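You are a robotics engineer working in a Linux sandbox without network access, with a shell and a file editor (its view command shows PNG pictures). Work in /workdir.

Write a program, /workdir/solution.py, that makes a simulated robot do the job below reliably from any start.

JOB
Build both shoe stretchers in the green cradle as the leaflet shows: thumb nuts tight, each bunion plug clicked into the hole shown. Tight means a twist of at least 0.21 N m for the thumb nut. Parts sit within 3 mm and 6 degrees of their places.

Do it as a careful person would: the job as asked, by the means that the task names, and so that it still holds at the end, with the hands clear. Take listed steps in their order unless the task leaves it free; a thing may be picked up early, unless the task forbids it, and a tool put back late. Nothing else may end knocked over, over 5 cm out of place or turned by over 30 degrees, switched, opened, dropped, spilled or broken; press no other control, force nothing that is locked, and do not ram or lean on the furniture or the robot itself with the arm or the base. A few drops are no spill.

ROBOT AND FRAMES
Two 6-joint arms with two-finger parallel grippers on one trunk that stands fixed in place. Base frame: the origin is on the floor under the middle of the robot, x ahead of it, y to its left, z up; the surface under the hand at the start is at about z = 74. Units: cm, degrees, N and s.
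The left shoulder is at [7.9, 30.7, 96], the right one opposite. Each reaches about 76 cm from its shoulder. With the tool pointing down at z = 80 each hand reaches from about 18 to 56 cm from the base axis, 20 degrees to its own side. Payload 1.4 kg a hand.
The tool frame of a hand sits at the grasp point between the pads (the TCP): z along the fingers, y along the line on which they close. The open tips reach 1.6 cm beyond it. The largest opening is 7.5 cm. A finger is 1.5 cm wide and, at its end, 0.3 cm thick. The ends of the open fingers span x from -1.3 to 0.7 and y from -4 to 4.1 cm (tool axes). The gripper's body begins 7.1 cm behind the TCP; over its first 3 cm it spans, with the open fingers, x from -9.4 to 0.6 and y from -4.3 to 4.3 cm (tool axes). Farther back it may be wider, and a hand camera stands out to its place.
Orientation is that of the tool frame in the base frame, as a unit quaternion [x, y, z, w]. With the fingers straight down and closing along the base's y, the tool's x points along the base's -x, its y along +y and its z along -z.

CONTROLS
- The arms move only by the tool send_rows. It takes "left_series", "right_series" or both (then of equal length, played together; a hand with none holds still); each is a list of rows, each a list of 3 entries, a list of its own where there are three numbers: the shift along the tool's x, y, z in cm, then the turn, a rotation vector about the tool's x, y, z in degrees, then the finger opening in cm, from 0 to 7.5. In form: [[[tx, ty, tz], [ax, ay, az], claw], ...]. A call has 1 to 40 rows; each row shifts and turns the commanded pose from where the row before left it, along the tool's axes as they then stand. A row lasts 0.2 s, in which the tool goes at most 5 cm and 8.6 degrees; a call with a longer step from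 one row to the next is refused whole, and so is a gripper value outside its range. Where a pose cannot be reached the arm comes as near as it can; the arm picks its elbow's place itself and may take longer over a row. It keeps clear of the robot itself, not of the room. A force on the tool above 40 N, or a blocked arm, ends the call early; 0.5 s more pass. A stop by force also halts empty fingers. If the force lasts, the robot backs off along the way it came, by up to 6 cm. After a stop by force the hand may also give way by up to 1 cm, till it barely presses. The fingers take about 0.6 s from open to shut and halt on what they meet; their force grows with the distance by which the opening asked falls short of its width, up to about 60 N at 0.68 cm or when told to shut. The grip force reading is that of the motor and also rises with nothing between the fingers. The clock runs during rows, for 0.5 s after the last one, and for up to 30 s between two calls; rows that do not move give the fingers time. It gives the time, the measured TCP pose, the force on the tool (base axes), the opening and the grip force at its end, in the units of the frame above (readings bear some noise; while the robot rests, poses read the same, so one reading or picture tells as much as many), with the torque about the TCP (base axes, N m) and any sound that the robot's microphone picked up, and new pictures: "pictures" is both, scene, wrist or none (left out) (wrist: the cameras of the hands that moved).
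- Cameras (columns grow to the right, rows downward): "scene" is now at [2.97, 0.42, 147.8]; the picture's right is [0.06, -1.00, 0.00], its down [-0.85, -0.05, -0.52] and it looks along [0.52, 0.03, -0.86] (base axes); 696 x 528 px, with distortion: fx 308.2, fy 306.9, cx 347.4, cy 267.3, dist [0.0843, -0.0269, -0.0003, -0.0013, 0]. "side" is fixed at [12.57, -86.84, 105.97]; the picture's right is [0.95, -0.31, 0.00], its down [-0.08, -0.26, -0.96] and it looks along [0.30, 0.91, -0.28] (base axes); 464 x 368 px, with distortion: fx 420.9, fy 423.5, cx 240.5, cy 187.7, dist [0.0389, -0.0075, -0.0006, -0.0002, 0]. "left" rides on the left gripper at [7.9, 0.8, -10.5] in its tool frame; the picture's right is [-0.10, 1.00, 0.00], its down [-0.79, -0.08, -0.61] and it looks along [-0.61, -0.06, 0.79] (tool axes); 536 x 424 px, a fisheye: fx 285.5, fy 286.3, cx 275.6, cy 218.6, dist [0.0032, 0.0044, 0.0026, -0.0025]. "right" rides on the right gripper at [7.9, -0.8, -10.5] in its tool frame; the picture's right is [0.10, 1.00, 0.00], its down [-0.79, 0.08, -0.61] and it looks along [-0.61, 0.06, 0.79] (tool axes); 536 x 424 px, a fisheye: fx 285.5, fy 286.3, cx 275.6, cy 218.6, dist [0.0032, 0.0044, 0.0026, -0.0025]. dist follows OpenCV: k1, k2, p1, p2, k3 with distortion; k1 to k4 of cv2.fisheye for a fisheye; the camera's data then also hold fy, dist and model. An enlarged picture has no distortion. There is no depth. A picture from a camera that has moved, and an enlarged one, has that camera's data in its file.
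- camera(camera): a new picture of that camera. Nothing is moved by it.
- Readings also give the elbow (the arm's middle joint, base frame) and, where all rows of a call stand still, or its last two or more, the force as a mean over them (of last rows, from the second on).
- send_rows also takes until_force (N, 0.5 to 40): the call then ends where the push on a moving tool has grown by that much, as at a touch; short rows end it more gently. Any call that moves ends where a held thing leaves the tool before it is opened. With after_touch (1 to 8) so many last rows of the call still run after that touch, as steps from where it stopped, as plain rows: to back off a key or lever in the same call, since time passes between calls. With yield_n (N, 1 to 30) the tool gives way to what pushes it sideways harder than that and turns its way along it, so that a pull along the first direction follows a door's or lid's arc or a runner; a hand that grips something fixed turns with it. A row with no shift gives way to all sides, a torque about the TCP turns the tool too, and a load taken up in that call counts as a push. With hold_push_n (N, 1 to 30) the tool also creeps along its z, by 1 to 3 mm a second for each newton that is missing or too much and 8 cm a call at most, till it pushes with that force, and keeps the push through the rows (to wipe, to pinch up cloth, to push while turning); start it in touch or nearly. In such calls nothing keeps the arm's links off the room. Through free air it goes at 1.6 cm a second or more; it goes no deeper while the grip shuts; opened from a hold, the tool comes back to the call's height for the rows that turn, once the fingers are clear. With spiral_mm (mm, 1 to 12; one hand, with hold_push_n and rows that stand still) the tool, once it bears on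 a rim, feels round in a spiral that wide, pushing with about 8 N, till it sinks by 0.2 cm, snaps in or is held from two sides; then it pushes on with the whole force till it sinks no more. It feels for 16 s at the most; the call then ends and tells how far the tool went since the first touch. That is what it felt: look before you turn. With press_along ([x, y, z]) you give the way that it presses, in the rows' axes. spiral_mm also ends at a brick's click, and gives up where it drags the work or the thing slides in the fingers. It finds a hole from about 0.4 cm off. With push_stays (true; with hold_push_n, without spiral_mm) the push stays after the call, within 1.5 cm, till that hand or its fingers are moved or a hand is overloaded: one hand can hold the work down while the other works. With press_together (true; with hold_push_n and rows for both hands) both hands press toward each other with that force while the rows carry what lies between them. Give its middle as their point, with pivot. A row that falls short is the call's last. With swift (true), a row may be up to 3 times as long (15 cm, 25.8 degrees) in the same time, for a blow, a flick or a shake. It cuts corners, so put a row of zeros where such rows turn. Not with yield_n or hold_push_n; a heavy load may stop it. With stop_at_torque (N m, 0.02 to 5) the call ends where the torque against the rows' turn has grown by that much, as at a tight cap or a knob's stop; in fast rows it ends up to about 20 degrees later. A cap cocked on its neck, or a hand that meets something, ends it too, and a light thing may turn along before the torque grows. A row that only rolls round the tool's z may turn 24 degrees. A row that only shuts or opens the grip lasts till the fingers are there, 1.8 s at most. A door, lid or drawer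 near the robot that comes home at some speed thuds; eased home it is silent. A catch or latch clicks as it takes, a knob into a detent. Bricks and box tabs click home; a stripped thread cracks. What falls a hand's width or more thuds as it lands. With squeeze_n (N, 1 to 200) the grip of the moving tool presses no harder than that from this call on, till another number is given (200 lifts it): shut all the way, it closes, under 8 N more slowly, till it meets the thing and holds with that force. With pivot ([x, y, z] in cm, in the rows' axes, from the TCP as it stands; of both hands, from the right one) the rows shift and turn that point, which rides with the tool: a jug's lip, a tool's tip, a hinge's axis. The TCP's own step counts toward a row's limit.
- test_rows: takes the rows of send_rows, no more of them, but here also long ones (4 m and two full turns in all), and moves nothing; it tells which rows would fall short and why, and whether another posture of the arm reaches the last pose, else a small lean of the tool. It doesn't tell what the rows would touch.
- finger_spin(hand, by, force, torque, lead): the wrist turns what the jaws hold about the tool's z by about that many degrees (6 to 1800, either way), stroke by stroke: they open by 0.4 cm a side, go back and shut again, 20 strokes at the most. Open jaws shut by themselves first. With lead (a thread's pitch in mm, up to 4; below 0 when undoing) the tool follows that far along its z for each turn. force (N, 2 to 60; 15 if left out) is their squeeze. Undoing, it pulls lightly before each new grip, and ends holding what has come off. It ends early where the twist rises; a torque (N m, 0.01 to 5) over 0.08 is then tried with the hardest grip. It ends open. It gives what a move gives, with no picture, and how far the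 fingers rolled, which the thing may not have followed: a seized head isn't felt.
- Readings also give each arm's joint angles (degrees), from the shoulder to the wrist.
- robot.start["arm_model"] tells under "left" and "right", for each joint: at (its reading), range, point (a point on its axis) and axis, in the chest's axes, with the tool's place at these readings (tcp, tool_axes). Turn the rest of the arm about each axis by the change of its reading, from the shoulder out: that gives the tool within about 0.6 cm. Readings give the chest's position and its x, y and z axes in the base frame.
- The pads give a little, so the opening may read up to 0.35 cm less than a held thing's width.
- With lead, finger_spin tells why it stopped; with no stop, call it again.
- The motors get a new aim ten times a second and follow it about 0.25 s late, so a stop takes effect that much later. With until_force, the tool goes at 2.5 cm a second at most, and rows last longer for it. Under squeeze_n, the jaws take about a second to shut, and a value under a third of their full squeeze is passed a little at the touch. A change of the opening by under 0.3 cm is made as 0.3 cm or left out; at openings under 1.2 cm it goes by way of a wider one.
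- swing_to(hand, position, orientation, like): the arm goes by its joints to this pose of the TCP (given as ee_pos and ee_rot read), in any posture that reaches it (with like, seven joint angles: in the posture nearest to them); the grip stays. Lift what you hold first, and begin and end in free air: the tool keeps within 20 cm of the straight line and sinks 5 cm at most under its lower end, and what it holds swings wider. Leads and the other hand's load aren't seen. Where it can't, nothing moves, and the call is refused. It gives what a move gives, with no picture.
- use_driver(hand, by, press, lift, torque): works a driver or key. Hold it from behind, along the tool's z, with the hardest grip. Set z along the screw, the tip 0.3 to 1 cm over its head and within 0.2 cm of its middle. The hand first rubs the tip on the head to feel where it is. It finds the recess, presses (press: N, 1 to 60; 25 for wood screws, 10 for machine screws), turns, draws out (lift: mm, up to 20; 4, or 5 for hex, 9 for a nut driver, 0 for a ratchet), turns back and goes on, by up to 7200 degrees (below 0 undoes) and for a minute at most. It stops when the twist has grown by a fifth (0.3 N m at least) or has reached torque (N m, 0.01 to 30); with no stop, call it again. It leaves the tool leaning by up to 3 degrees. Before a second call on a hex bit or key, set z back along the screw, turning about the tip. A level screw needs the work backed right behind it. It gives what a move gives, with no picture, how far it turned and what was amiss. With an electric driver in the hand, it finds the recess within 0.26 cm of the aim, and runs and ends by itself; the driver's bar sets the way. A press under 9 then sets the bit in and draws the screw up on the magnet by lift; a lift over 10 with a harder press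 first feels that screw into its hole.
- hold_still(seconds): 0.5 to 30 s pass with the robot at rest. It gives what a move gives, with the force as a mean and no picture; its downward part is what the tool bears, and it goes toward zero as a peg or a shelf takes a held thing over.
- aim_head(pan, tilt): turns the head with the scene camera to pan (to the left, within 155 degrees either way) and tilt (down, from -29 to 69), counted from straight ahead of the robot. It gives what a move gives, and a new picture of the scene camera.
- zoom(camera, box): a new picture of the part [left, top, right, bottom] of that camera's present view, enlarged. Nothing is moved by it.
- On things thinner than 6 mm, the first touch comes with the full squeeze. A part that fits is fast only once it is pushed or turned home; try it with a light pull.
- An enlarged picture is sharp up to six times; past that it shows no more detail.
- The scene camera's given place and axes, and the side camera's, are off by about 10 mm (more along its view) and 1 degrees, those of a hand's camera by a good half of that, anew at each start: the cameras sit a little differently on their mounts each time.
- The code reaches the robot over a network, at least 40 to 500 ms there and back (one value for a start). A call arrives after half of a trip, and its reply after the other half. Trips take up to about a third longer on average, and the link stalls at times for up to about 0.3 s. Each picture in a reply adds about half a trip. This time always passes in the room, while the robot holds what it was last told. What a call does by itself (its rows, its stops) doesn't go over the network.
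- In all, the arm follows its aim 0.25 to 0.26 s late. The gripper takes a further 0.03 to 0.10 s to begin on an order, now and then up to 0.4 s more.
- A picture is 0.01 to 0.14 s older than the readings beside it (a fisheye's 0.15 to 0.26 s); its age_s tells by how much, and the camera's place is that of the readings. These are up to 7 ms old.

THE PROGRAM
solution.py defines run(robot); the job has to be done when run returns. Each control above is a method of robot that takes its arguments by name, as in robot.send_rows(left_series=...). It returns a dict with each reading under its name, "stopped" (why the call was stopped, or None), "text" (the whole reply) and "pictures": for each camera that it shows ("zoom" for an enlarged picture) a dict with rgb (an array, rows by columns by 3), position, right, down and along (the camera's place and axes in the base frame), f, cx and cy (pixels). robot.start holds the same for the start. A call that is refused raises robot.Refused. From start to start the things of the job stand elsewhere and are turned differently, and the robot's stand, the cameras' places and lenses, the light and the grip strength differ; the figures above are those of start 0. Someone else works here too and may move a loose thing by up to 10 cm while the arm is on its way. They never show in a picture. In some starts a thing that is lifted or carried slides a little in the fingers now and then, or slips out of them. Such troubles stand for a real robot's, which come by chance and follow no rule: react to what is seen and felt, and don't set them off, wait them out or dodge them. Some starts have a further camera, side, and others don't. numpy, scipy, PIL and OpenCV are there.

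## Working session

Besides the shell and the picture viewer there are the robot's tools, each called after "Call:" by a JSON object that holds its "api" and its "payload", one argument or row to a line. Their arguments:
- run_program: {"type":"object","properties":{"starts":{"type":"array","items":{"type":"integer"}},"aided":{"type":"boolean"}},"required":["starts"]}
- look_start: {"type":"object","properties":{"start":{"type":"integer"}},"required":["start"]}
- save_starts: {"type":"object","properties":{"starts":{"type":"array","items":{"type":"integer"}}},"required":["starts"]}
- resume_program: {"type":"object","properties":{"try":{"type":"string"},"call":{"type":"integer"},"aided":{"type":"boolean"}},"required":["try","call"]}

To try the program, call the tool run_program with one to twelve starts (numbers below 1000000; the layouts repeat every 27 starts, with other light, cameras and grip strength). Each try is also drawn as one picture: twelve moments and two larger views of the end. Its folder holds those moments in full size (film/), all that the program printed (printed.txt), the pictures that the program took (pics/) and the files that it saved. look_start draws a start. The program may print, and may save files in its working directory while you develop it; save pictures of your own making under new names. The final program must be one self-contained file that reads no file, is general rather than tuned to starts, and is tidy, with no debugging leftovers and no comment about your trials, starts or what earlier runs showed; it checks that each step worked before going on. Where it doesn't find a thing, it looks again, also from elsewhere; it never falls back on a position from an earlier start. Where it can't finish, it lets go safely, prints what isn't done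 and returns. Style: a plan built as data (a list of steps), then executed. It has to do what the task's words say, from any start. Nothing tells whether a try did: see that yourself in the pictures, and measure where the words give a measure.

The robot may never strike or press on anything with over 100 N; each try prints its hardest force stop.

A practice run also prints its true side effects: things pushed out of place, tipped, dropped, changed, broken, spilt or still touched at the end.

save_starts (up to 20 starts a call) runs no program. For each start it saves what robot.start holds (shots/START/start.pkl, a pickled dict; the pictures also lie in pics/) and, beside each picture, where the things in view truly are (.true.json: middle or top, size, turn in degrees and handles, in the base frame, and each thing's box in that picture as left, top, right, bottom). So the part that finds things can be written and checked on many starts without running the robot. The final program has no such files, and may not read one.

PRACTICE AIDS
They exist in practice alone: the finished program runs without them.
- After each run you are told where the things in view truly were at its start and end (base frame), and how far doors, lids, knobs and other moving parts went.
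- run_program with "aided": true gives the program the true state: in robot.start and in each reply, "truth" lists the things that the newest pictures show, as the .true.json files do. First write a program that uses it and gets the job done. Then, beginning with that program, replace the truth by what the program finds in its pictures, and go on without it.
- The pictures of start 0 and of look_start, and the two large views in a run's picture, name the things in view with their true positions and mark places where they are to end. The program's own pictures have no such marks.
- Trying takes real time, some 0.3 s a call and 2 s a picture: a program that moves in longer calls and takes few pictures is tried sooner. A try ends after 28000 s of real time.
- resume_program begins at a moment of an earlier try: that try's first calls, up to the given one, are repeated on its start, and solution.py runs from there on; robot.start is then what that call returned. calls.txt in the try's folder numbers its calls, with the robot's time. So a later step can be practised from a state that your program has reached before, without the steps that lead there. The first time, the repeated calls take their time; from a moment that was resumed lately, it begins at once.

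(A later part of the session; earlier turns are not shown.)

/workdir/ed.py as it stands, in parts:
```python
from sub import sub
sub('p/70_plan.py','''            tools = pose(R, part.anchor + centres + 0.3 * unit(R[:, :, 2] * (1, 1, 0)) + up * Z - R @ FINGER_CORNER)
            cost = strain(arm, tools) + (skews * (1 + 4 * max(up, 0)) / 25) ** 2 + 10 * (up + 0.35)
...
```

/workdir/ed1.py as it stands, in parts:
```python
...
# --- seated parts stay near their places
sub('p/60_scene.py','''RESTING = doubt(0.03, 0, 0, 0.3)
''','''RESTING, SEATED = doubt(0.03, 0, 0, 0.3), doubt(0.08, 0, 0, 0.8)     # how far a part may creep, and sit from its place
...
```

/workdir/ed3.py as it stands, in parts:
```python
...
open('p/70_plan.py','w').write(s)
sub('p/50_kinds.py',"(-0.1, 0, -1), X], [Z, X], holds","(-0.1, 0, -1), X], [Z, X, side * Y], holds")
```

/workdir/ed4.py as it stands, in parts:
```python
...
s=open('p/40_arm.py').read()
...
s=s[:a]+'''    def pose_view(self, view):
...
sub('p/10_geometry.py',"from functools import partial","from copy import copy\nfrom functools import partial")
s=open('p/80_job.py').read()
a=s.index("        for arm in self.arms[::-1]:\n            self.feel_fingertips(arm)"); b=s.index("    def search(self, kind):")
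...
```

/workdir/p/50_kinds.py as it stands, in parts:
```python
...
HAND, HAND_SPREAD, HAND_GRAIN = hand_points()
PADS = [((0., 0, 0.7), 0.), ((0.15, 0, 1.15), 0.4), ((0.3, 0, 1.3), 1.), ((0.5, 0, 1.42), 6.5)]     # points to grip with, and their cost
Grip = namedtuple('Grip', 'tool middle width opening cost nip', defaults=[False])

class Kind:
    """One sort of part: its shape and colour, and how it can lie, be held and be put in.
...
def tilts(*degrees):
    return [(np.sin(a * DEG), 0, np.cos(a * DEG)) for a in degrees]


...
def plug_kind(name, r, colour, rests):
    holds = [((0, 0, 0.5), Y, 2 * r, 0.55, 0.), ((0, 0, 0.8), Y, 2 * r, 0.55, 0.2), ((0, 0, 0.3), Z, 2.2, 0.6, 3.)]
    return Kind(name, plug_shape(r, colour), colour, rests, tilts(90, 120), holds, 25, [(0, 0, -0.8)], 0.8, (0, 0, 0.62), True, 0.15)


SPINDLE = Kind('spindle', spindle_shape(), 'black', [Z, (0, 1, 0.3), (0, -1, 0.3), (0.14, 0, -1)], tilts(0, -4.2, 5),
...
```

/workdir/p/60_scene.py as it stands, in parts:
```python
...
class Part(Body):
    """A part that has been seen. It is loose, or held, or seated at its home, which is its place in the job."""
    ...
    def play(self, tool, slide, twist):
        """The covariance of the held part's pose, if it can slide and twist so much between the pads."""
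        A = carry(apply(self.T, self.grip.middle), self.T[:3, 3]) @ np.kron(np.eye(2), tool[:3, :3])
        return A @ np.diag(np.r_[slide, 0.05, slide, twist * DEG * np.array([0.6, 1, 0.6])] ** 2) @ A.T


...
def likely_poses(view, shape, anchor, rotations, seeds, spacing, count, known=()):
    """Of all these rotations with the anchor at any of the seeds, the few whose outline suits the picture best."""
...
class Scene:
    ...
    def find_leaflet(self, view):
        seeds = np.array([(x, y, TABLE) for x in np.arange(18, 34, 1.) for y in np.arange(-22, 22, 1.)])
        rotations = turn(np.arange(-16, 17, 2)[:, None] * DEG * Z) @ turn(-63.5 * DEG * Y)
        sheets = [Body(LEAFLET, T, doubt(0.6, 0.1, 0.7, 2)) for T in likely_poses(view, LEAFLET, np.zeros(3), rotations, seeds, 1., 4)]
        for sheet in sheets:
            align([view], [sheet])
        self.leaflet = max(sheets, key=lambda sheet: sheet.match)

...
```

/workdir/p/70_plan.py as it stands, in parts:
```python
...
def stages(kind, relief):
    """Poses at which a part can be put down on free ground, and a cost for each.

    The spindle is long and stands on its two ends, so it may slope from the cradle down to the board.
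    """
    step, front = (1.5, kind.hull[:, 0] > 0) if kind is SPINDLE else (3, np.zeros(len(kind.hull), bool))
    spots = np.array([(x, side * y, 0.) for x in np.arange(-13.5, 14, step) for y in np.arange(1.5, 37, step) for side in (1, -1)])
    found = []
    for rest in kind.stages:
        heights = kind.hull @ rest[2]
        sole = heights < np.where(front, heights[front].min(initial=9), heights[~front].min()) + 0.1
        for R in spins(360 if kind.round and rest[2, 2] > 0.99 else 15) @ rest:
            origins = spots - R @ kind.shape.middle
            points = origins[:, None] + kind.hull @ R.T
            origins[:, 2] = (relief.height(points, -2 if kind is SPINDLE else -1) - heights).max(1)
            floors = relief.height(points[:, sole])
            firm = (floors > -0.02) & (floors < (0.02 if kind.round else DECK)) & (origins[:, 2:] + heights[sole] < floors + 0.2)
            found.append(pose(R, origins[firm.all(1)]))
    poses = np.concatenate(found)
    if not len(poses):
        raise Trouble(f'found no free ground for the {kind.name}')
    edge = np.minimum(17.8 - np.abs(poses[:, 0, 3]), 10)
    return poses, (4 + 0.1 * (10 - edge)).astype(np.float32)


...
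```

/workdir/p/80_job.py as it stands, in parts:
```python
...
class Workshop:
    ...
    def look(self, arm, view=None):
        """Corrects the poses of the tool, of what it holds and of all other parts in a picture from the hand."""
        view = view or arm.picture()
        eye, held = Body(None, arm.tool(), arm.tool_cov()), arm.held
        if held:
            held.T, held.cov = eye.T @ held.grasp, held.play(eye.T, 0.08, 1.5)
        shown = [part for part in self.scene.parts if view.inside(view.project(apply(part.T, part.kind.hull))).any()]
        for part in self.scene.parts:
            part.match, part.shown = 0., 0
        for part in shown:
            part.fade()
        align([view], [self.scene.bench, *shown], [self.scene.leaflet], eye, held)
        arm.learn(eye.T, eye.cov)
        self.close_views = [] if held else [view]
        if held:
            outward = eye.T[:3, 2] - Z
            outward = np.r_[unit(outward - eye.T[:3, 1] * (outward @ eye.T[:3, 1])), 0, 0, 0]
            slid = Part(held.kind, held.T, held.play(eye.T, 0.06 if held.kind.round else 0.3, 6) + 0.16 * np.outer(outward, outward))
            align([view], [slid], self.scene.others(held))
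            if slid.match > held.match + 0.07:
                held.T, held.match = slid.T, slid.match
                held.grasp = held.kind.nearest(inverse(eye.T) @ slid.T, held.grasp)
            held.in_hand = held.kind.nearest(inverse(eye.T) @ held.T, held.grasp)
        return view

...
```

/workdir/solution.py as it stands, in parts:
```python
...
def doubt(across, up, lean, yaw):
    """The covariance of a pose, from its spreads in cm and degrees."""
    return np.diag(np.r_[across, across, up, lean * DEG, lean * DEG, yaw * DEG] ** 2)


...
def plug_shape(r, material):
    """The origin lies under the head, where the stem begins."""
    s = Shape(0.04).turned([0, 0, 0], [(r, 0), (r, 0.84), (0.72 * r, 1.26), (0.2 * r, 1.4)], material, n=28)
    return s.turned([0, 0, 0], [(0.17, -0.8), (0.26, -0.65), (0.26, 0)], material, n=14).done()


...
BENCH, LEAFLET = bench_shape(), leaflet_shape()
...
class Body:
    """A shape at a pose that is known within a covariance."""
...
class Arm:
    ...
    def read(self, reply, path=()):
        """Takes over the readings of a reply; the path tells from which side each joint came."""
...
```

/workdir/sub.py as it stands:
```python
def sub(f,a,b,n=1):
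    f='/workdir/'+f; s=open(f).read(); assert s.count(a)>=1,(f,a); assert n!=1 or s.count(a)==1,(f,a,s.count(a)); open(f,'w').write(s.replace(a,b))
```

```bash
cd /workdir; cat > ed5.py <<'EOF'
from sub import sub
sub('p/50_kinds.py', """PADS = [((0., 0, 0.7), 0.), ((0.15, 0, 1.15), 0.4), ((0.3, 0, 1.3), 1.), ((0.5, 0, 1.42), 6.5)]     # points to grip with, and their cost
""", """# The points of the pads to grip with, and their cost.
PADS = [((0., 0, 0.7), 0.), ((0.15, 0, 1.15), 0.4), ((0.3, 0, 1.3), 1.), ((0.5, 0, 1.42), 6.5)]
""")
sub('p/50_kinds.py', """    return Kind(name, plug_shape(r, colour), colour, rests, tilts(90, 120), holds, 25, [(0, 0, -0.8)], 0.8, (0, 0, 0.62), True, 0.15)
""", """    return Kind(name, plug_shape(r, colour), colour, rests, tilts(90, 120), holds, 25,
                [(0, 0, -0.8)], 0.8, (0, 0, 0.62), True, 0.15)
""")
sub('p/60_scene.py', """        sheets = [Body(LEAFLET, T, doubt(0.6, 0.1, 0.7, 2)) for T in likely_poses(view, LEAFLET, np.zeros(3), rotations, seeds, 1., 4)]
""", """        poses = likely_poses(view, LEAFLET, np.zeros(3), rotations, seeds, 1., 4)
        sheets = [Body(LEAFLET, T, doubt(0.6, 0.1, 0.7, 2)) for T in poses]
""")
sub('p/70_plan.py', """    spots = np.array([(x, side * y, 0.) for x in np.arange(-13.5, 14, step) for y in np.arange(1.5, 37, step) for side in (1, -1)])
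""", """    xs, ys = np.arange(-13.5, 14, step), np.arange(1.5, 37, step)
    spots = np.array([(x, side * y, 0.) for x in xs for y in ys for side in (1, -1)])
""")
sub('p/80_job.py', """            slid = Part(held.kind, held.T, held.play(eye.T, 0.06 if held.kind.round else 0.3, 6) + 0.16 * np.outer(outward, outward))
""", """            play = held.play(eye.T, 0.06 if held.kind.round else 0.3, 6)
            slid = Part(held.kind, held.T, play + 0.16 * np.outer(outward, outward))
""")
EOF
PYTHONPATH=. python3 ed5.py; cat p/[0-9]*.py > solution.py
cat > names.py <<'EOF'
import ast,sys,builtins,symtable,collections
src=open('solution.py').read(); t=ast.parse(src)
st=symtable.symtable(src,'s','exec')
glob={s.get_name() for s in st.get_symbols() if s.is_assigned() or s.is_imported() or s.is_namespace()}
def walk(s):
    for sy in s.get_symbols():
        if sy.is_global() and sy.is_referenced() and sy.get_name() not in glob and not hasattr(builtins,sy.get_name()): print('undefined',sy.get_name(),s.get_name())
        if s.get_type()=='function' and sy.is_local() and not sy.is_referenced() and sy.get_name() not in('_','self'):
            used=any(sy.get_name() in [x.get_name() for x in c.get_symbols() if x.is_free()] for c in s.get_children())
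            if not used: print('unused local',sy.get_name(),s.get_name(),s.get_lineno())
    for c in s.get_children(): walk(c)
walk(st)
loads=collections.Counter(n.id for n in ast.walk(t) if isinstance(n,ast.Name) and isinstance(n.ctx,ast.Load))
attrs=collections.Counter(n.attr for n in ast.walk(t) if isinstance(n,ast.Attribute) and isinstance(n.ctx,ast.Load))
print('unused globals',[g for g in glob if not loads[g]])
print('unused methods',[f.name for c in ast.walk(t) if isinstance(c,ast.ClassDef) for f in c.body if isinstance(f,ast.FunctionDef) and not attrs[f.name] and f.name!='__init__'])
print('unused attrs',{n.attr for n in ast.walk(t) if isinstance(n,ast.Attribute) and isinstance(n.ctx,ast.Store) and not attrs[n.attr]})
EOF
python3 names.py; awk 'length>130' solution.py; cat hook.py; cat full.py; cat w6.py; cat g6.py; ls runs | tail -20
```

```text
unused local x0 box 125
unused local x1 box 125
unused local y0 box 125
unused local y1 box 125
unused local at turned 128
unused local axis turned 128
unused local circle turned 128
unused local points distance 183
unused local r toe_shape 223
unused local r heel_shape 236
unused local .0 genexpr 376
unused local line gradient 388
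unused local width hand_bodies 504
unused local expected learn 629
unused local k settle 736
unused local lead push 774
unused local rings hand_points 827
unused local y0 hand_points 827
unused local y1 hand_points 827
unused local xs hand_points 827
unused local .0 genexpr 1111
unused local F silhouette_test 1118
unused local without relief 1153
unused local part others 1166
unused local .0 genexpr 1174
unused local ring orient 1185
unused local fit orient 1185
unused local .0 genexpr 1218
unused local yaws candidates 1226
unused local unusual find 1275
unused local colour find 1275
unused local .0 genexpr 1278
unused local .0 genexpr 1285
unused local arm strain 1301
unused local ys stages 1352
unused local .0 genexpr 1397
unused local goals plan 1444
unused local widths plan 1444
unused local .0 genexpr 1450
unused local .0 genexpr 1452
unused local .0 genexpr 1468
unused local .0 genexpr 1504
unused local raised route 1507
unused local height route 1507
unused local .0 genexpr 1535
unused local .0 genexpr 1582
unused local .0 genexpr 1741
unused local .0 genexpr 1758
unused local .0 genexpr 1762
unused local .0 genexpr 1786
unused local relief insert 1835
unused local relief press 1980
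unused local pressed press 1980
unused local .0 genexpr 2090
unused globals []
unused methods ['screw', 'press']
unused attrs set()


# ======================= development hook
import pickle, time, os, traceback, io
np.set_printoptions(precision=2, suppress=True, linewidth=200)
BASE = [0]
class Disk:
    def __init__(s): s.n, s.f = 0, None
    def __len__(s): return s.n
    def append(s, x, count=1):
        s.f = s.f or open('log.pkl', 'wb'); pickle.dump(x, s.f); s.f.flush(); s.n += count
LOG = Disk()
DEVF = open('dev.txt', 'w')
def say(*a):
    print(f'[{BASE[0] + len(LOG)}]', *a, file=DEVF, flush=True)
USUAL = ('clock', 'left', 'right', 'chest', 'head pan', 'taken', 'stopped in', 'stops so far')
class Rec:
    def __init__(self, robot):
        self._r, self.start, self.Refused = robot, robot.start, robot.Refused; LOG.append(slim(robot.start), 0)
    def __getattr__(self, name):
        f = getattr(self._r, name)
        def call(**k):
            try:
                r = f(**k)
            except self.Refused as e:
                LOG.append((name, k, ('refused', str(e)))); say('REFUSED', name, e); raise
            LOG.append((name, k, slim(r)))
            if r.get('stopped'): say('stopped', name, r['stopped'])
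            if name not in ('camera', 'zoom', 'aim_head'):
                odd = [l for l in r['text'].split('\n') if l and (not l.startswith(USUAL) or 'sound' in l)]
                if odd: say('TEXT', name, ' | '.join(odd)[:400])
            return r
        return call
def slim(r):
    if not isinstance(r, dict): return r
    r = dict(r)
    r['pictures'] = {n: {**p, 'rgb': cv2.imencode('.png', np.asarray(p['rgb']))[1]} for n, p in (r.get('pictures') or {}).items()}
    return r
def dump(robot):
def overlay(view, bodies, sc=1, label=''):
    im = cv2.resize(np.clip(view.rgb, 0, 255).astype(np.uint8)[..., ::-1], None, fx=sc, fy=sc, interpolation=cv2.INTER_CUBIC)
    for b in [*bodies, *view.hand[:2]]:
        l = view.outline(b); ok = view.clear(l.points, bodies) if b in bodies else np.ones(len(l.points), bool)
        for p, m in zip(np.round((l.pixels[ok] + .5) * sc - .5).astype(int), l.materials[ok]): im[p[1], p[0]] = (0, 0, 255) if m != 'crease' else (255, 255, 0)
    cv2.putText(im, label, (3, 14), 0, .45, (0, 255, 255), 1); return im
def describe(p):
    R = p.T[:3, :3]; return f"{p.kind.name[:14]:14s} {p.middle} tilt {np.arccos(np.clip(R[2,2],-1,1))/DEG:5.1f} yaw {(np.arctan2(R[1,2],R[0,2]) if p.kind.round else np.arctan2(R[1,0],R[0,0]))/DEG:6.1f} m {p.match:.2f} n {p.shown}"
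def tw(t): return np.r_[t[:3], t[3:] / DEG]
def now(): return BASE[0] + len(LOG)
def wrap(cls, name):
    def deco(g):
        f = getattr(cls, name); setattr(cls, name, lambda self, *a, **k: g(f, self, *a, **k))
    return deco
def keep(name, im):
    os.makedirs('v', exist_ok=True); cv2.imwrite(f'v/{name}.jpg', im, [1, 92])
CUR = {}
@wrap(Workshop, 'look')
def _(f, self, arm, view=None):
    before = arm.tool(); view = f(self, arm, view); h = arm.held
    extra = f'held m {h.match:.2f}/{h.shown} vs grasp {tw(between(h.grasp, h.in_hand))}' if h else ''
    if h and CUR.get('insert'): extra += f" miss {tw(between(h.kind.nearest(self.goal(CUR['step']), h.T), h.T))}"
    say('  look', arm.name[0], 'corr', tw(between(before, arm.tool())), f'b {self.scene.bench.match:.2f}/{self.scene.bench.shown}', extra)
    keep(f'{now():04d}', overlay(view, self.scene.bodies(), 1.5, str(now())))
    return view
@wrap(Workshop, 'survey')
def _(f, self):
    t = time.time(); f(self); say('survey', round(time.time() - t), 's; origin', inverse(self.arms[0].to_bench)[:3, 3])
    for p in self.scene.parts: say('  ', describe(p))
@wrap(Workshop, 'search')
def _(f, self, kind):
    old = list(self.scene.parts); t = time.time(); f(self, kind); say('SEARCH', kind.name, round(time.time() - t), 's')
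    for p in old:
        if p not in self.scene.parts: say('   gone', describe(p))
    for p in self.scene.parts:
        if p not in old: say('   new', describe(p))
@wrap(Workshop, 'examine')
def _(f, self, part):
    views = f(self, part); say('examined', describe(part))
    if views: keep(f'{now():04d}x', np.hstack([cv2.resize(overlay(v, [part], 1.5), (400, 400)) for v in views]))
    return views
@wrap(Builder, 'pick')
def _(f, self, part, leg):
    g = leg.grip; lean = lambda T: round(np.arccos(np.clip(-(T @ g.tool)[2, 2], -1, 1)) / DEG)
    say('pick', describe(part), leg.arm.name, 'final' if leg.final else f'STAGE {leg.goal[:3, 3]}', f'price {leg.price:.1f} lean', lean(leg.start), lean(leg.goal), 'mid', g.middle, 'aside', leg.aside, 'NIP' if g.nip else '')
    f(self, part, leg); say('picked width', leg.arm.width, 'vs plan', tw(between(inverse(g.tool), part.in_hand)))
@wrap(Builder, 'insert')
def _(f, self, step, arm, planned):
    CUR.update(step=step, insert=True)
    try: return f(self, step, arm, planned)
    finally: CUR['insert'] = False
@wrap(Builder, 'let_go')
def _(f, self, arm, *a):
    part = arm.held; v = f(self, arm, *a); say('let go', describe(part), np.array(self.offsets(CUR['step'], part))); return v
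@wrap(Arm, 'settle')
def _(f, self, T, seats, height, **k):
    n = now(); r = f(self, T, seats, height, **k)
    say('  settle', now() - n, 'moves; seats', (apply(self.tool(), seats) - apply(T, seats)).ravel(), 'bend', round((self.q[2] - self.chain.zero[2]) / DEG)); return r
for _n in ('sink', 'push'):
    @wrap(Arm, _n)
    def _(f, self, *a, _n=_n):
        b = self.tool(); r = f(self, *a); say('  ' + _n.upper(), np.round(a[0], 2), '->', r, tw(between(b, self.tool())), self.reply[self.name + '_ft_force']); return r
SHARED = {**{k.name: k for k in [SPINDLE, *TOES.values(), *HEELS.values(), NUT, SMALL_PLUG, LARGE_PLUG]}}
SHARED.update({n + '/s': k.shape for n, k in list(SHARED.items())}); SHARED.update(bench=BENCH, leaflet=LEAFLET, palm=PALM, f1=FINGERS[1], f2=FINGERS[-1])
CLASSES = {c.__name__: c for c in (Builder, Arm, Chain, View, Body, Part, Scene, Relief, Grip, Step)}
def save_state(b):
    ids = {id(v): n for n, v in {**SHARED, **CLASSES}.items()}; ids[id(b.robot)] = 'robot'; ids[id(b.scene.ground)] = 'ground'
    def flat(o, memo):
        if id(o) in ids: return ('@', ids[id(o)])
        if type(o).__name__ in ('Grip', 'Step'): return ('N', type(o).__name__, [flat(x, memo) for x in o])
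        if type(o).__name__ in CLASSES:
            if id(o) not in memo:
                memo[id(o)] = None; memo[id(o)] = (type(o).__name__, {k: flat(v, memo) for k, v in o.__dict__.items() if k not in ('tones', 'close_views', 'finger_views')})
            return ('O', id(o))
        if isinstance(o, dict): return ('D', [(flat(k, memo), flat(v, memo)) for k, v in o.items() if k not in ('pictures', 'truth')])
        if isinstance(o, (list, tuple, set)): return ('L', type(o).__name__, [flat(x, memo) for x in o])
        return ('V', o)
    memo = {}; top = flat(b, memo); os.makedirs('st', exist_ok=True)
    pickle.dump((top, memo, now()), open(f'st/{now()}.pkl', 'wb'))
def load_state(path, robot):
    top, memo, n = pickle.load(open(path, 'rb')); BASE[0] = n
    shared = {**SHARED, **CLASSES, 'robot': robot, 'ground': None}
    objs = {i: CLASSES[c].__new__(CLASSES[c]) for i, (c, d) in memo.items()}
    def up(x):
        if x[0] == '@': return shared[x[1]]
        if x[0] == 'N': return CLASSES[x[1]](*map(up, x[2]))
        if x[0] == 'O': return objs[x[1]]
        if x[0] == 'D': return {up(k): up(v) for k, v in x[1]}
        if x[0] == 'L': return dict(list=list, tuple=tuple, set=set)[x[1]](map(up, x[2]))
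        return x[1]
    for i, (c, d) in memo.items(): objs[i].__dict__.update({k: up(v) for k, v in d.items()})
    b = up(top)
    for arm in b.arms:
        if not hasattr(arm, 'commanded'): arm.aim = None; arm.bias[:] = 0
    [p.__dict__.setdefault('tried', []) for p in b.scene.parts]; b.__dict__.setdefault('close_views', []); b.scene.__dict__.setdefault('mistakes', [])
    for p in b.scene.parts: p.__dict__.pop('seated', None); p.__dict__.setdefault('home', None)
    for s in leaflet_steps():
        if s.name in b.placed: b.placed[s.name].home = b.placed[s.base].home @ s.place if s.base else s.place
    b.scene.level()
    return b
@wrap(Builder, 'do')
def _(f, self, step):
    if step.name in self.done: return f(self, step)
    CUR['step'] = step; CUR['b'] = self; say('=====', step.name, 'clock', self.arms[0].reply['clock']); save_state(self); return f(self, step)

@wrap(Builder, 'report')
def _(f, self, step, trouble): say('NOTE TROUBLE', type(trouble).__name__, trouble, '|', ' < '.join(x.name for x in traceback.extract_tb(trouble.__traceback__)[::-1] if x.name not in ('_', '<lambda>'))); f(self, step, trouble)
@wrap(Arm, 'find_mount')
def _(f, self, v): f(self, v); say('  mount', self.name, tw(between(self.camera, inverse(self.mount) @ self.camera)))
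@wrap(Builder, 'stroke')
def _(f, self, arm, *a):
    q = self.arms[0].q[5], self.arms[1].q[5]; r = f(self, arm, *a)
    say('  STROKE', a[1:], 'felt', r, round((arm.q[5] - q[self.arms.index(arm)]) / DEG), 'nut', np.array(self.offsets(CUR['step'], self.placed[CUR['step'].name])))
    return r
@wrap(Scene, 'forget')
def _(f, self, views):
    gone = f(self, views)
    for p in gone: say('NOTE forgot', describe(p))
    return gone
@wrap(Arm, 'bear')
def _(f, self, force): b = self.tool(); f(self, force); say('  PUSH bear', force, tw(between(b, self.tool())), self.reply[self.name + '_ft_force'])
@wrap(Builder, 'inspect')
def _(f, self):
    say('===== inspect clock', self.arms[0].reply['clock']); save_state(self); f(self)
    for s in self.steps: p = self.placed[s.name]; say('  INSPECT', s.name, s.name in self.done, f'{p.match:.2f}/{p.shown}', np.array(self.offsets(s, p)))
final_run = run
def resume(robot, path, first=0, last=99):
    steps = leaflet_steps(); b = load_state(path, robot); b.steps = steps
    for step in steps[first:last]:
        if not b.attempt(step.name, partial(b.do, step), 4) and step.name not in b.placed: break
    else:
        if last == 99: b.attempt('inspection', b.inspect, 2)
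    b.attempt('withdrawal', b.withdraw, 3); say('===== END', [s.name for s in steps if s.name not in b.done])
def logged(robot, f, *a):
    robot = Rec(robot)
    try: f(robot, *a)
    except Exception: say(traceback.format_exc()); print(traceback.format_exc()[-300:])
    say('===== END'); dump(robot)
_next_aim = next_aim
def next_aim(aims, landings, sight):
    r = _next_aim(aims, landings, sight); say('  AIM', r, 'after landing', landings[-1], 'sight', unit(sight[:2])); return r
def run(robot): logged(robot, final_run)
exec(open('devlib.py').read()); hooked()
def show(leg,part):
    g=part.kind.grips[leg.grip]; lean=lambda T: round(np.arccos(np.clip(-(T@g.tool)[2,2],-1,1))/DEG)
    q=Part(part.kind,leg.goal,None); print(leg.arm.name,'final' if leg.final else 'STAGE',describe(q),'price',round(float(leg.price),1),'lean',lean(leg.start),lean(leg.goal),'mid',g.middle)
def chain(b,step,part):
    for _ in range(4):
        t=time.time(); goals=step.kind.alike(shift(0,0,step.kind.slide)@b.goal(step))
        leg=plan(b.arms,part,goals,b.scene.relief(part)); print('  %.1fs'%(time.time()-t),end=' '); show(leg,part)
        if leg.final: break
        part.T=leg.goal; part.tried=[]
if __name__=='__main__':
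    S={s.name:s for s in leaflet_steps()}
    b=stateof(43,10,82); step=S['cedar spindle']; part=b.choose(step); print(describe(part)); chain(b,step,part)
    b=stateof(43,14,209); step=S['right beech toe half']; part=b.choose(step); print(describe(part)); T=part.T; chain(b,step,part)
    for rest in step.kind.rests[1:4]:
        for yaw in (0,70,140,210,280):
            R=turn(yaw*DEG*Z)@rest; part.T=pose(R,np.array([4,22,0])-R@part.shape.middle); part.T[2,3]=step.kind.height(R); part.tried=[]; print(describe(part))
            try: chain(b,step,part)
            except Trouble as e: print('   ',e)
exec(open('devlib.py').read()); hooked()
def test(b,part):
    print(describe(part)); t=time.time()
    rel=b.scene.relief(part); step=leaflet_steps()[13]
    print('normal',[picking(a,part,rel)[0].min() for a in b.arms])
    leg=plan(b.arms,part,part.kind.alike(shift(0,0,.15)@b.goal(step)),rel)
    T=leg.start@leg.grip.tool; arm=leg.arm
    print(round(time.time()-t),'s',arm.name,leg.grip.nip,'price',leg.price,'w',leg.grip.width,'corner',apply(T,FINGER_CORNER)-part.anchor,'lean',np.arccos(-T[2,2])/DEG,'askew',np.arcsin(T[2,1])/DEG,'yaw',np.arctan2(T[1,2],T[0,2])/DEG,'crowd',rel.crowding(T[None],leg.grip.opening,arm.side),'goal',leg.goal[:3,3])
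    for h in (4.5,2.2,0):
        U=arm.towards(shift(0,0,h)@T); print('  ',h,U[:3,3]-T[:3,3],arm.chain.slack(arm.joints(U)))
    print('  route',len(route(arm,arm.joints(arm.towards(shift(0,0,HOVER)@T)),b.scene.relief(),leg.grip.opening)))
for n in (238,292):
  b=stateof(46,20,n); test(b,max((p for p in b.scene.parts if p.kind is SMALL_PLUG),key=lambda p:p.middle[0]))
b=stateof(46,16,208); part=max((p for p in b.scene.parts if p.kind is SMALL_PLUG),key=lambda p:p.middle[0]); part.T=pose(pointing(-Z),(18.76,-30.42,TABLE+1.4)); test(b,part)
b=stateof(46,16,278); part=max((p for p in b.scene.parts if p.kind is SMALL_PLUG),key=lambda p:p.middle[0]);  test(b,part)
043_start5
043_start7
043_start8
044_start14
045_start10
045_start17
045_start18
045_start19
045_start20
045_start21
045_start22
045_start23
045_start24
045_start25
045_start26
045_start4
046_start16
046_start20
047_start20
048_start16
```

```bash
cd /workdir; sed -i 's/g=part.kind.grips\[leg.grip\]/g=leg.grip/' w6.py; cat devlib.py | head -30; timeout 100 python3 w6.py 2>&1 | head -14; cat p/[0-9]*.py > solution.py; python3 -c "import solution; print('ok')"
```

```text
import pickle,time,json,glob,sys,os
for f in sorted(glob.glob('/workdir/p/[0-9]*.py')): exec(compile(open(f).read(),f,'exec'))
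np.set_printoptions(precision=2,suppress=True,linewidth=200)
def overlay(view,bodies,sc=1,label=''):
    im=cv2.resize(np.clip(view.rgb,0,255).astype(np.uint8)[...,::-1],None,fx=sc,fy=sc,interpolation=cv2.INTER_CUBIC)
    for b in [*bodies,*view.hand[:2]]:
        l=view.outline(b); ok=view.clear(l.points,bodies) if b in bodies else np.ones(len(l.points),bool)
        for p,m in zip(np.round((l.pixels[ok]+.5)*sc-.5).astype(int),l.materials[ok]): im[p[1],p[0]]=(0,0,255) if m!='crease' else (255,255,0)
    cv2.putText(im,label,(3,14),0,.45,(0,255,255),1); return im
def tile(ims,cols,out='viz/m.png'):
    h=max(i.shape[0] for i in ims); w=max(i.shape[1] for i in ims); M=np.zeros(((len(ims)+cols-1)//cols*h,cols*w,3),np.uint8)
    for k,i in enumerate(ims): M[k//cols*h:k//cols*h+i.shape[0],k%cols*w:k%cols*w+i.shape[1]]=i
    cv2.imwrite(out,M)
def truth(s):
    T={}
    for f in glob.glob(f'/workdir/shots/{s}/pics/*.true.json'):
        for t in json.load(open(f))['things']: T[t['name'],tuple(t['centre'])]=t
    T=list(T.values()); c=[t for t in T if t['name']=='left cedar toe half'][0]['centre']
    return T,np.array([c[0]-7.6,c[1]+26.6,74.9])
KINDS={k.name:k for k in [SPINDLE,*TOES.values(),*HEELS.values(),NUT,SMALL_PLUG,LARGE_PLUG]}; KINDS['stretcher spindle']=SPINDLE
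def describe(p):
    R=p.T[:3,:3]; return f"{p.kind.name[:14]:14s} {p.middle} tilt {np.arccos(np.clip(R[2,2],-1,1))/DEG:5.1f} yaw {(np.arctan2(R[1,2],R[0,2]) if p.kind.round else np.arctan2(R[1,0],R[0,0]))/DEG:6.1f} m {p.match:.2f} n {p.shown}"
def fat(r):
    if not isinstance(r,dict): return r
    r=dict(r); r['pictures']={n:{**p,'rgb':cv2.imdecode(p['rgb'],1)} for n,p in r['pictures'].items()}; return r
def readlog(path):
    f=open(path,'rb'); first=pickle.load(f)
    if isinstance(first,tuple): return first
    out=[]
    while True:
spindle        [ -0.74 -18.3    3.2 ] tilt   0.1 yaw -178.6 m 0.60 n 196
  1.0s right STAGE spindle        [ -1.5  -15.     4.19] tilt   5.0 yaw   90.0 m 0.00 n 0 price 7.9 lean 10 5 mid [-1.   0.   1.4]
  0.0s right final spindle        [-1.52 -6.2   4.6 ] tilt   0.0 yaw    0.0 m 0.00 n 0 price 1.2 lean 30 25 mid [-1.   0.   1.4]
right beech to [10.49 17.11  1.63] tilt  91.1 yaw   -9.2 m 0.70 n 105
  2.8s left STAGE right beech to [ 1.5  22.5   1.79] tilt  90.0 yaw  105.0 m 0.00 n 0 price 28.9 lean 25 25 mid [0.2  0.4  1.34]
  2.5s left STAGE right beech to [ 1.5  28.5   6.65] tilt  90.0 yaw    0.0 m 0.00 n 0 price 19.6 lean 35 55 mid [0.2  0.4  1.34]
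  2.1s left STAGE right beech to [ 1.5 25.5  1.8] tilt   0.0 yaw  -75.0 m 0.00 n 0 price 9.9 lean 55 35 mid [-0.4   0.01  1.5 ]
  0.0s left final right beech to [8.64 3.57 4.4 ] tilt   0.0 yaw    0.0 m 0.00 n 0 price 2.6 lean 20 20 mid [1.2  0.01 1.5 ]
right beech to [ 4.   22.    1.79] tilt  90.0 yaw    0.0 m 0.70 n 105
  2.3s left STAGE right beech to [ 1.5  28.5   1.79] tilt  90.0 yaw  120.0 m 0.00 n 0 price 27.4 lean 10 10 mid [0.2  0.4  1.34]
  2.6s left STAGE right beech to [ 1.5  25.5   6.65] tilt  90.0 yaw   90.0 m 0.00 n 0 price 19.5 lean 30 60 mid [0.2  0.4  1.34]
  2.2s left STAGE right beech to [ 1.5 22.5  1.8] tilt   0.0 yaw  105.0 m 0.00 n 0 price 8.9 lean 50 40 mid [-0.4   0.01  1.5 ]
  0.0s left final right beech to [8.64 3.57 4.4 ] tilt   0.0 yaw    0.0 m 0.00 n 0 price 2.6 lean 20 20 mid [1.2  0.01 1.5 ]
right beech to [ 4.   22.    1.79] tilt  90.0 yaw   70.0 m 0.70 n 105
ok
```

Call:
{"api": "run_program", "payload": {
  "starts": [45,47]
}}

```text
start 45: the program ran to its end; ended at 2683 s after 1572 calls; force stops 0; side effects: none; picture: runs/049_start45/film.png
truly, at the start (base frame, cm): stretcher spindle middle [50.0, 33.0, 78.1], turned 0.0 degrees; left beech toe half middle [58.1, 48.9, 76.7], turned 0.0 degrees; right beech toe half middle [58.1, 41.2, 76.7], turned 0.0 degrees; beech heel block middle [33.8, 42.3, 76.3], turned 6.0 degrees; stretcher spindle middle [50.0, -4.0, 78.1], turned 0.0 degrees; left cedar toe half middle [58.1, -12.1, 76.7], turned 0.0 degrees; right cedar toe half middle [58.1, -19.8, 76.7], turned 0.0 degrees; cedar heel block middle [41.9, -16.9, 76.3], turned 105.0 degrees; thumb nut middle [55.9, 59.4, 75.2], turned -11.0 degrees; thumb nut middle [36.3, -24.1, 75.8], turned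 98.0 degrees; small bunion plug middle [35.7, 50.8, 75.7], turned 46.0 degrees; small bunion plug middle [43.5, 58.2, 75.7], turned 79.0 degrees; small bunion plug middle [31.1, -19.2, 74.8], turned -160.0 degrees; small bunion plug middle [35.8, -18.1, 75.7], turned 149.0 degrees; large bunion plug middle [47.0, 49.6, 76.0], turned 78.0 degrees; large bunion plug middle [33.0, -14.0, 76.0], turned 56.0 degrees
truly, at the end (base frame, cm): stretcher spindle middle [48.9, 20.7, 79.5], turned 0.0 degrees; left beech toe half middle [59.0, 23.2, 78.7], turned -2.0 degrees; right beech toe half middle [59.0, 18.1, 78.7], turned -1.0 degrees; beech heel block middle [41.1, 20.7, 79.9], turned -1.0 degrees; stretcher spindle middle [49.0, 8.3, 79.5], turned 0.0 degrees; left cedar toe half middle [59.1, 10.9, 78.7], turned 1.0 degrees; right cedar toe half middle [59.2, 5.7, 78.7], turned 0.0 degrees; cedar heel block middle [41.2, 8.2, 79.9], turned 1.0 degrees; thumb nut middle [41.1, 8.2, 82.2], turned -50.0 degrees; thumb nut middle [41.0, 20.8, 82.2], turned 52.0 degrees; small bunion plug middle [62.6, 22.7, 79.8], turned 132.0 degrees; small bunion plug middle [53.9, 18.6, 80.7], turned -115.0 degrees; small bunion plug middle [54.2, 6.1, 80.7], turned 101.0 degrees; small bunion plug middle [62.7, 10.5, 79.8], turned -149.0 degrees; large bunion plug middle [59.2, 22.8, 79.8], turned 12.0 degrees; large bunion plug middle [59.4, 6.2, 79.8], turned 50.0 degrees
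beech spindle: the spindle is not where it was
small bunion plug in the right beech toe half: the hand does not get to the small bunion plug
small bunion plug in the right beech toe half: the fingers missed the small bunion plug
large bunion plug in the left cedar toe half: the large bunion plug does not go in
Both shoe stretchers are built.

start 47: the program ran to its end; ended at 2301 s after 1280 calls; force stops 0; side effects: none; picture: runs/049_start47/film.png
truly, at the start (base frame, cm): stretcher spindle middle [55.0, 38.0, 78.1], turned 0.0 degrees; left beech toe half middle [63.1, 53.9, 76.7], turned 0.0 degrees; right beech toe half middle [63.1, 46.2, 76.7], turned 0.0 degrees; beech heel block middle [41.2, 51.4, 76.3], turned -92.0 degrees; stretcher spindle middle [55.0, 1.0, 78.1], turned 0.0 degrees; left cedar toe half middle [63.1, -7.1, 76.7], turned 0.0 degrees; right cedar toe half middle [63.1, -14.8, 76.7], turned 0.0 degrees; cedar heel block middle [47.2, -7.5, 76.3], turned -12.0 degrees; thumb nut middle [39.0, 57.6, 75.8], turned 168.0 degrees; thumb nut middle [39.7, -18.6, 75.8], turned 4.0 degrees; small bunion plug middle [54.1, 45.0, 75.7], turned -118.0 degrees; small bunion plug middle [41.9, 63.4, 75.7], turned -5.0 degrees; small bunion plug middle [38.9, -2.4, 75.7], turned -4.0 degrees; small bunion plug middle [71.5, 4.2, 75.7], turned -42.0 degrees; large bunion plug middle [70.0, 58.5, 76.0], turned 36.0 degrees; large bunion plug middle [36.4, 4.6, 75.1], turned -80.0 degrees
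truly, at the end (base frame, cm): stretcher spindle middle [54.0, 25.7, 79.5], turned 0.0 degrees; left beech toe half middle [64.2, 28.3, 78.7], turned 0.0 degrees; right beech toe half middle [64.1, 23.1, 78.7], turned -1.0 degrees; beech heel block middle [46.1, 25.7, 79.9], turned -1.0 degrees; stretcher spindle middle [54.0, 13.3, 79.5], turned 0.0 degrees; left cedar toe half middle [64.1, 15.8, 78.7], turned 0.0 degrees; right cedar toe half middle [64.1, 10.7, 78.7], turned -1.0 degrees; cedar heel block middle [46.1, 13.4, 79.9], turned -1.0 degrees; thumb nut middle [46.1, 25.8, 82.2], turned 146.0 degrees; thumb nut middle [46.1, 13.3, 82.2], turned -9.0 degrees; small bunion plug middle [67.7, 27.8, 79.8], turned 150.0 degrees; small bunion plug middle [59.1, 23.7, 80.7], turned 150.0 degrees; small bunion plug middle [67.6, 15.4, 79.8], turned 167.0 degrees; small bunion plug middle [59.0, 11.2, 80.7], turned -137.0 degrees; large bunion plug middle [59.0, 15.3, 80.7], turned 57.0 degrees; large bunion plug middle [64.3, 27.8, 79.8], turned -91.0 degrees
right cedar toe half: the right cedar toe half is not where it was
small bunion plug in the right beech toe half: the hand does not get to the small bunion plug
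large bunion plug in the left cedar toe half: the large bunion plug has not come to its place
Both shoe stretchers are built.
```

View /workdir/runs/049_start45/film.png

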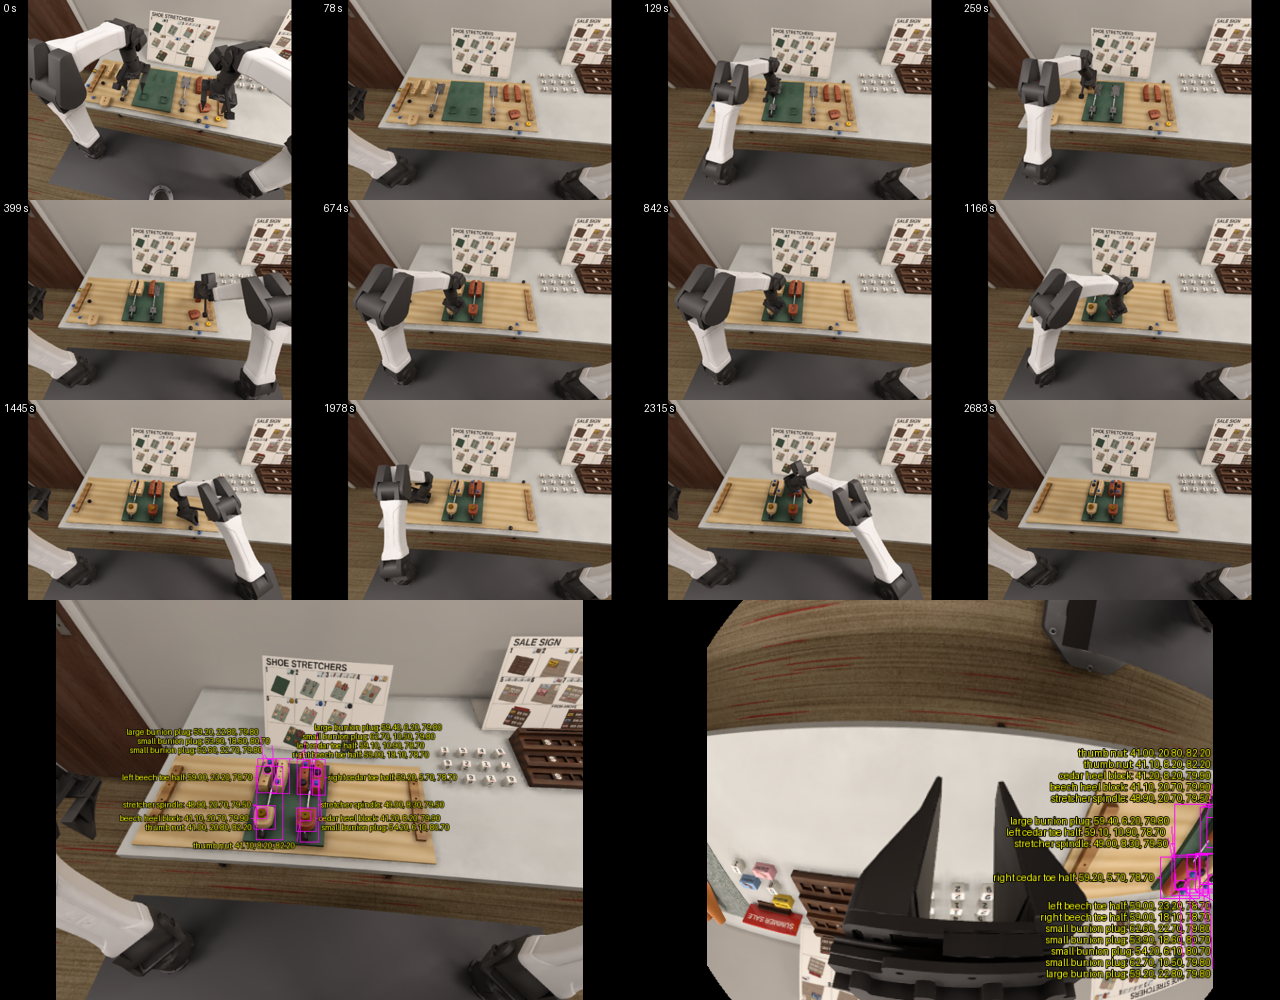

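```bash
cd /workdir; ls runs/049_start45 runs/049_start45/film; ls runs/049_start45/pics | tail -5; tail -5 runs/049_start45/calls.txt
```

```text
runs/049_start45:
calls.txt
film
film.png
pics
printed.txt
solution.py

runs/049_start45/film:
00_0s.png
01_78s.png
02_129s.png
03_259s.png
04_399s.png
05_674s.png
06_842s.png
07_1166s.png
08_1445s.png
09_1978s.png
10_2315s.png
11_2683s.png
989_left.png
993_left.json
993_left.png
996_left.json
996_left.png
1568 2669.6 s swing_to
1569 2676.6 s send_rows
1570 2676.7 s camera
1571 2677.8 s swing_to
1572 2683.4 s send_rows
```

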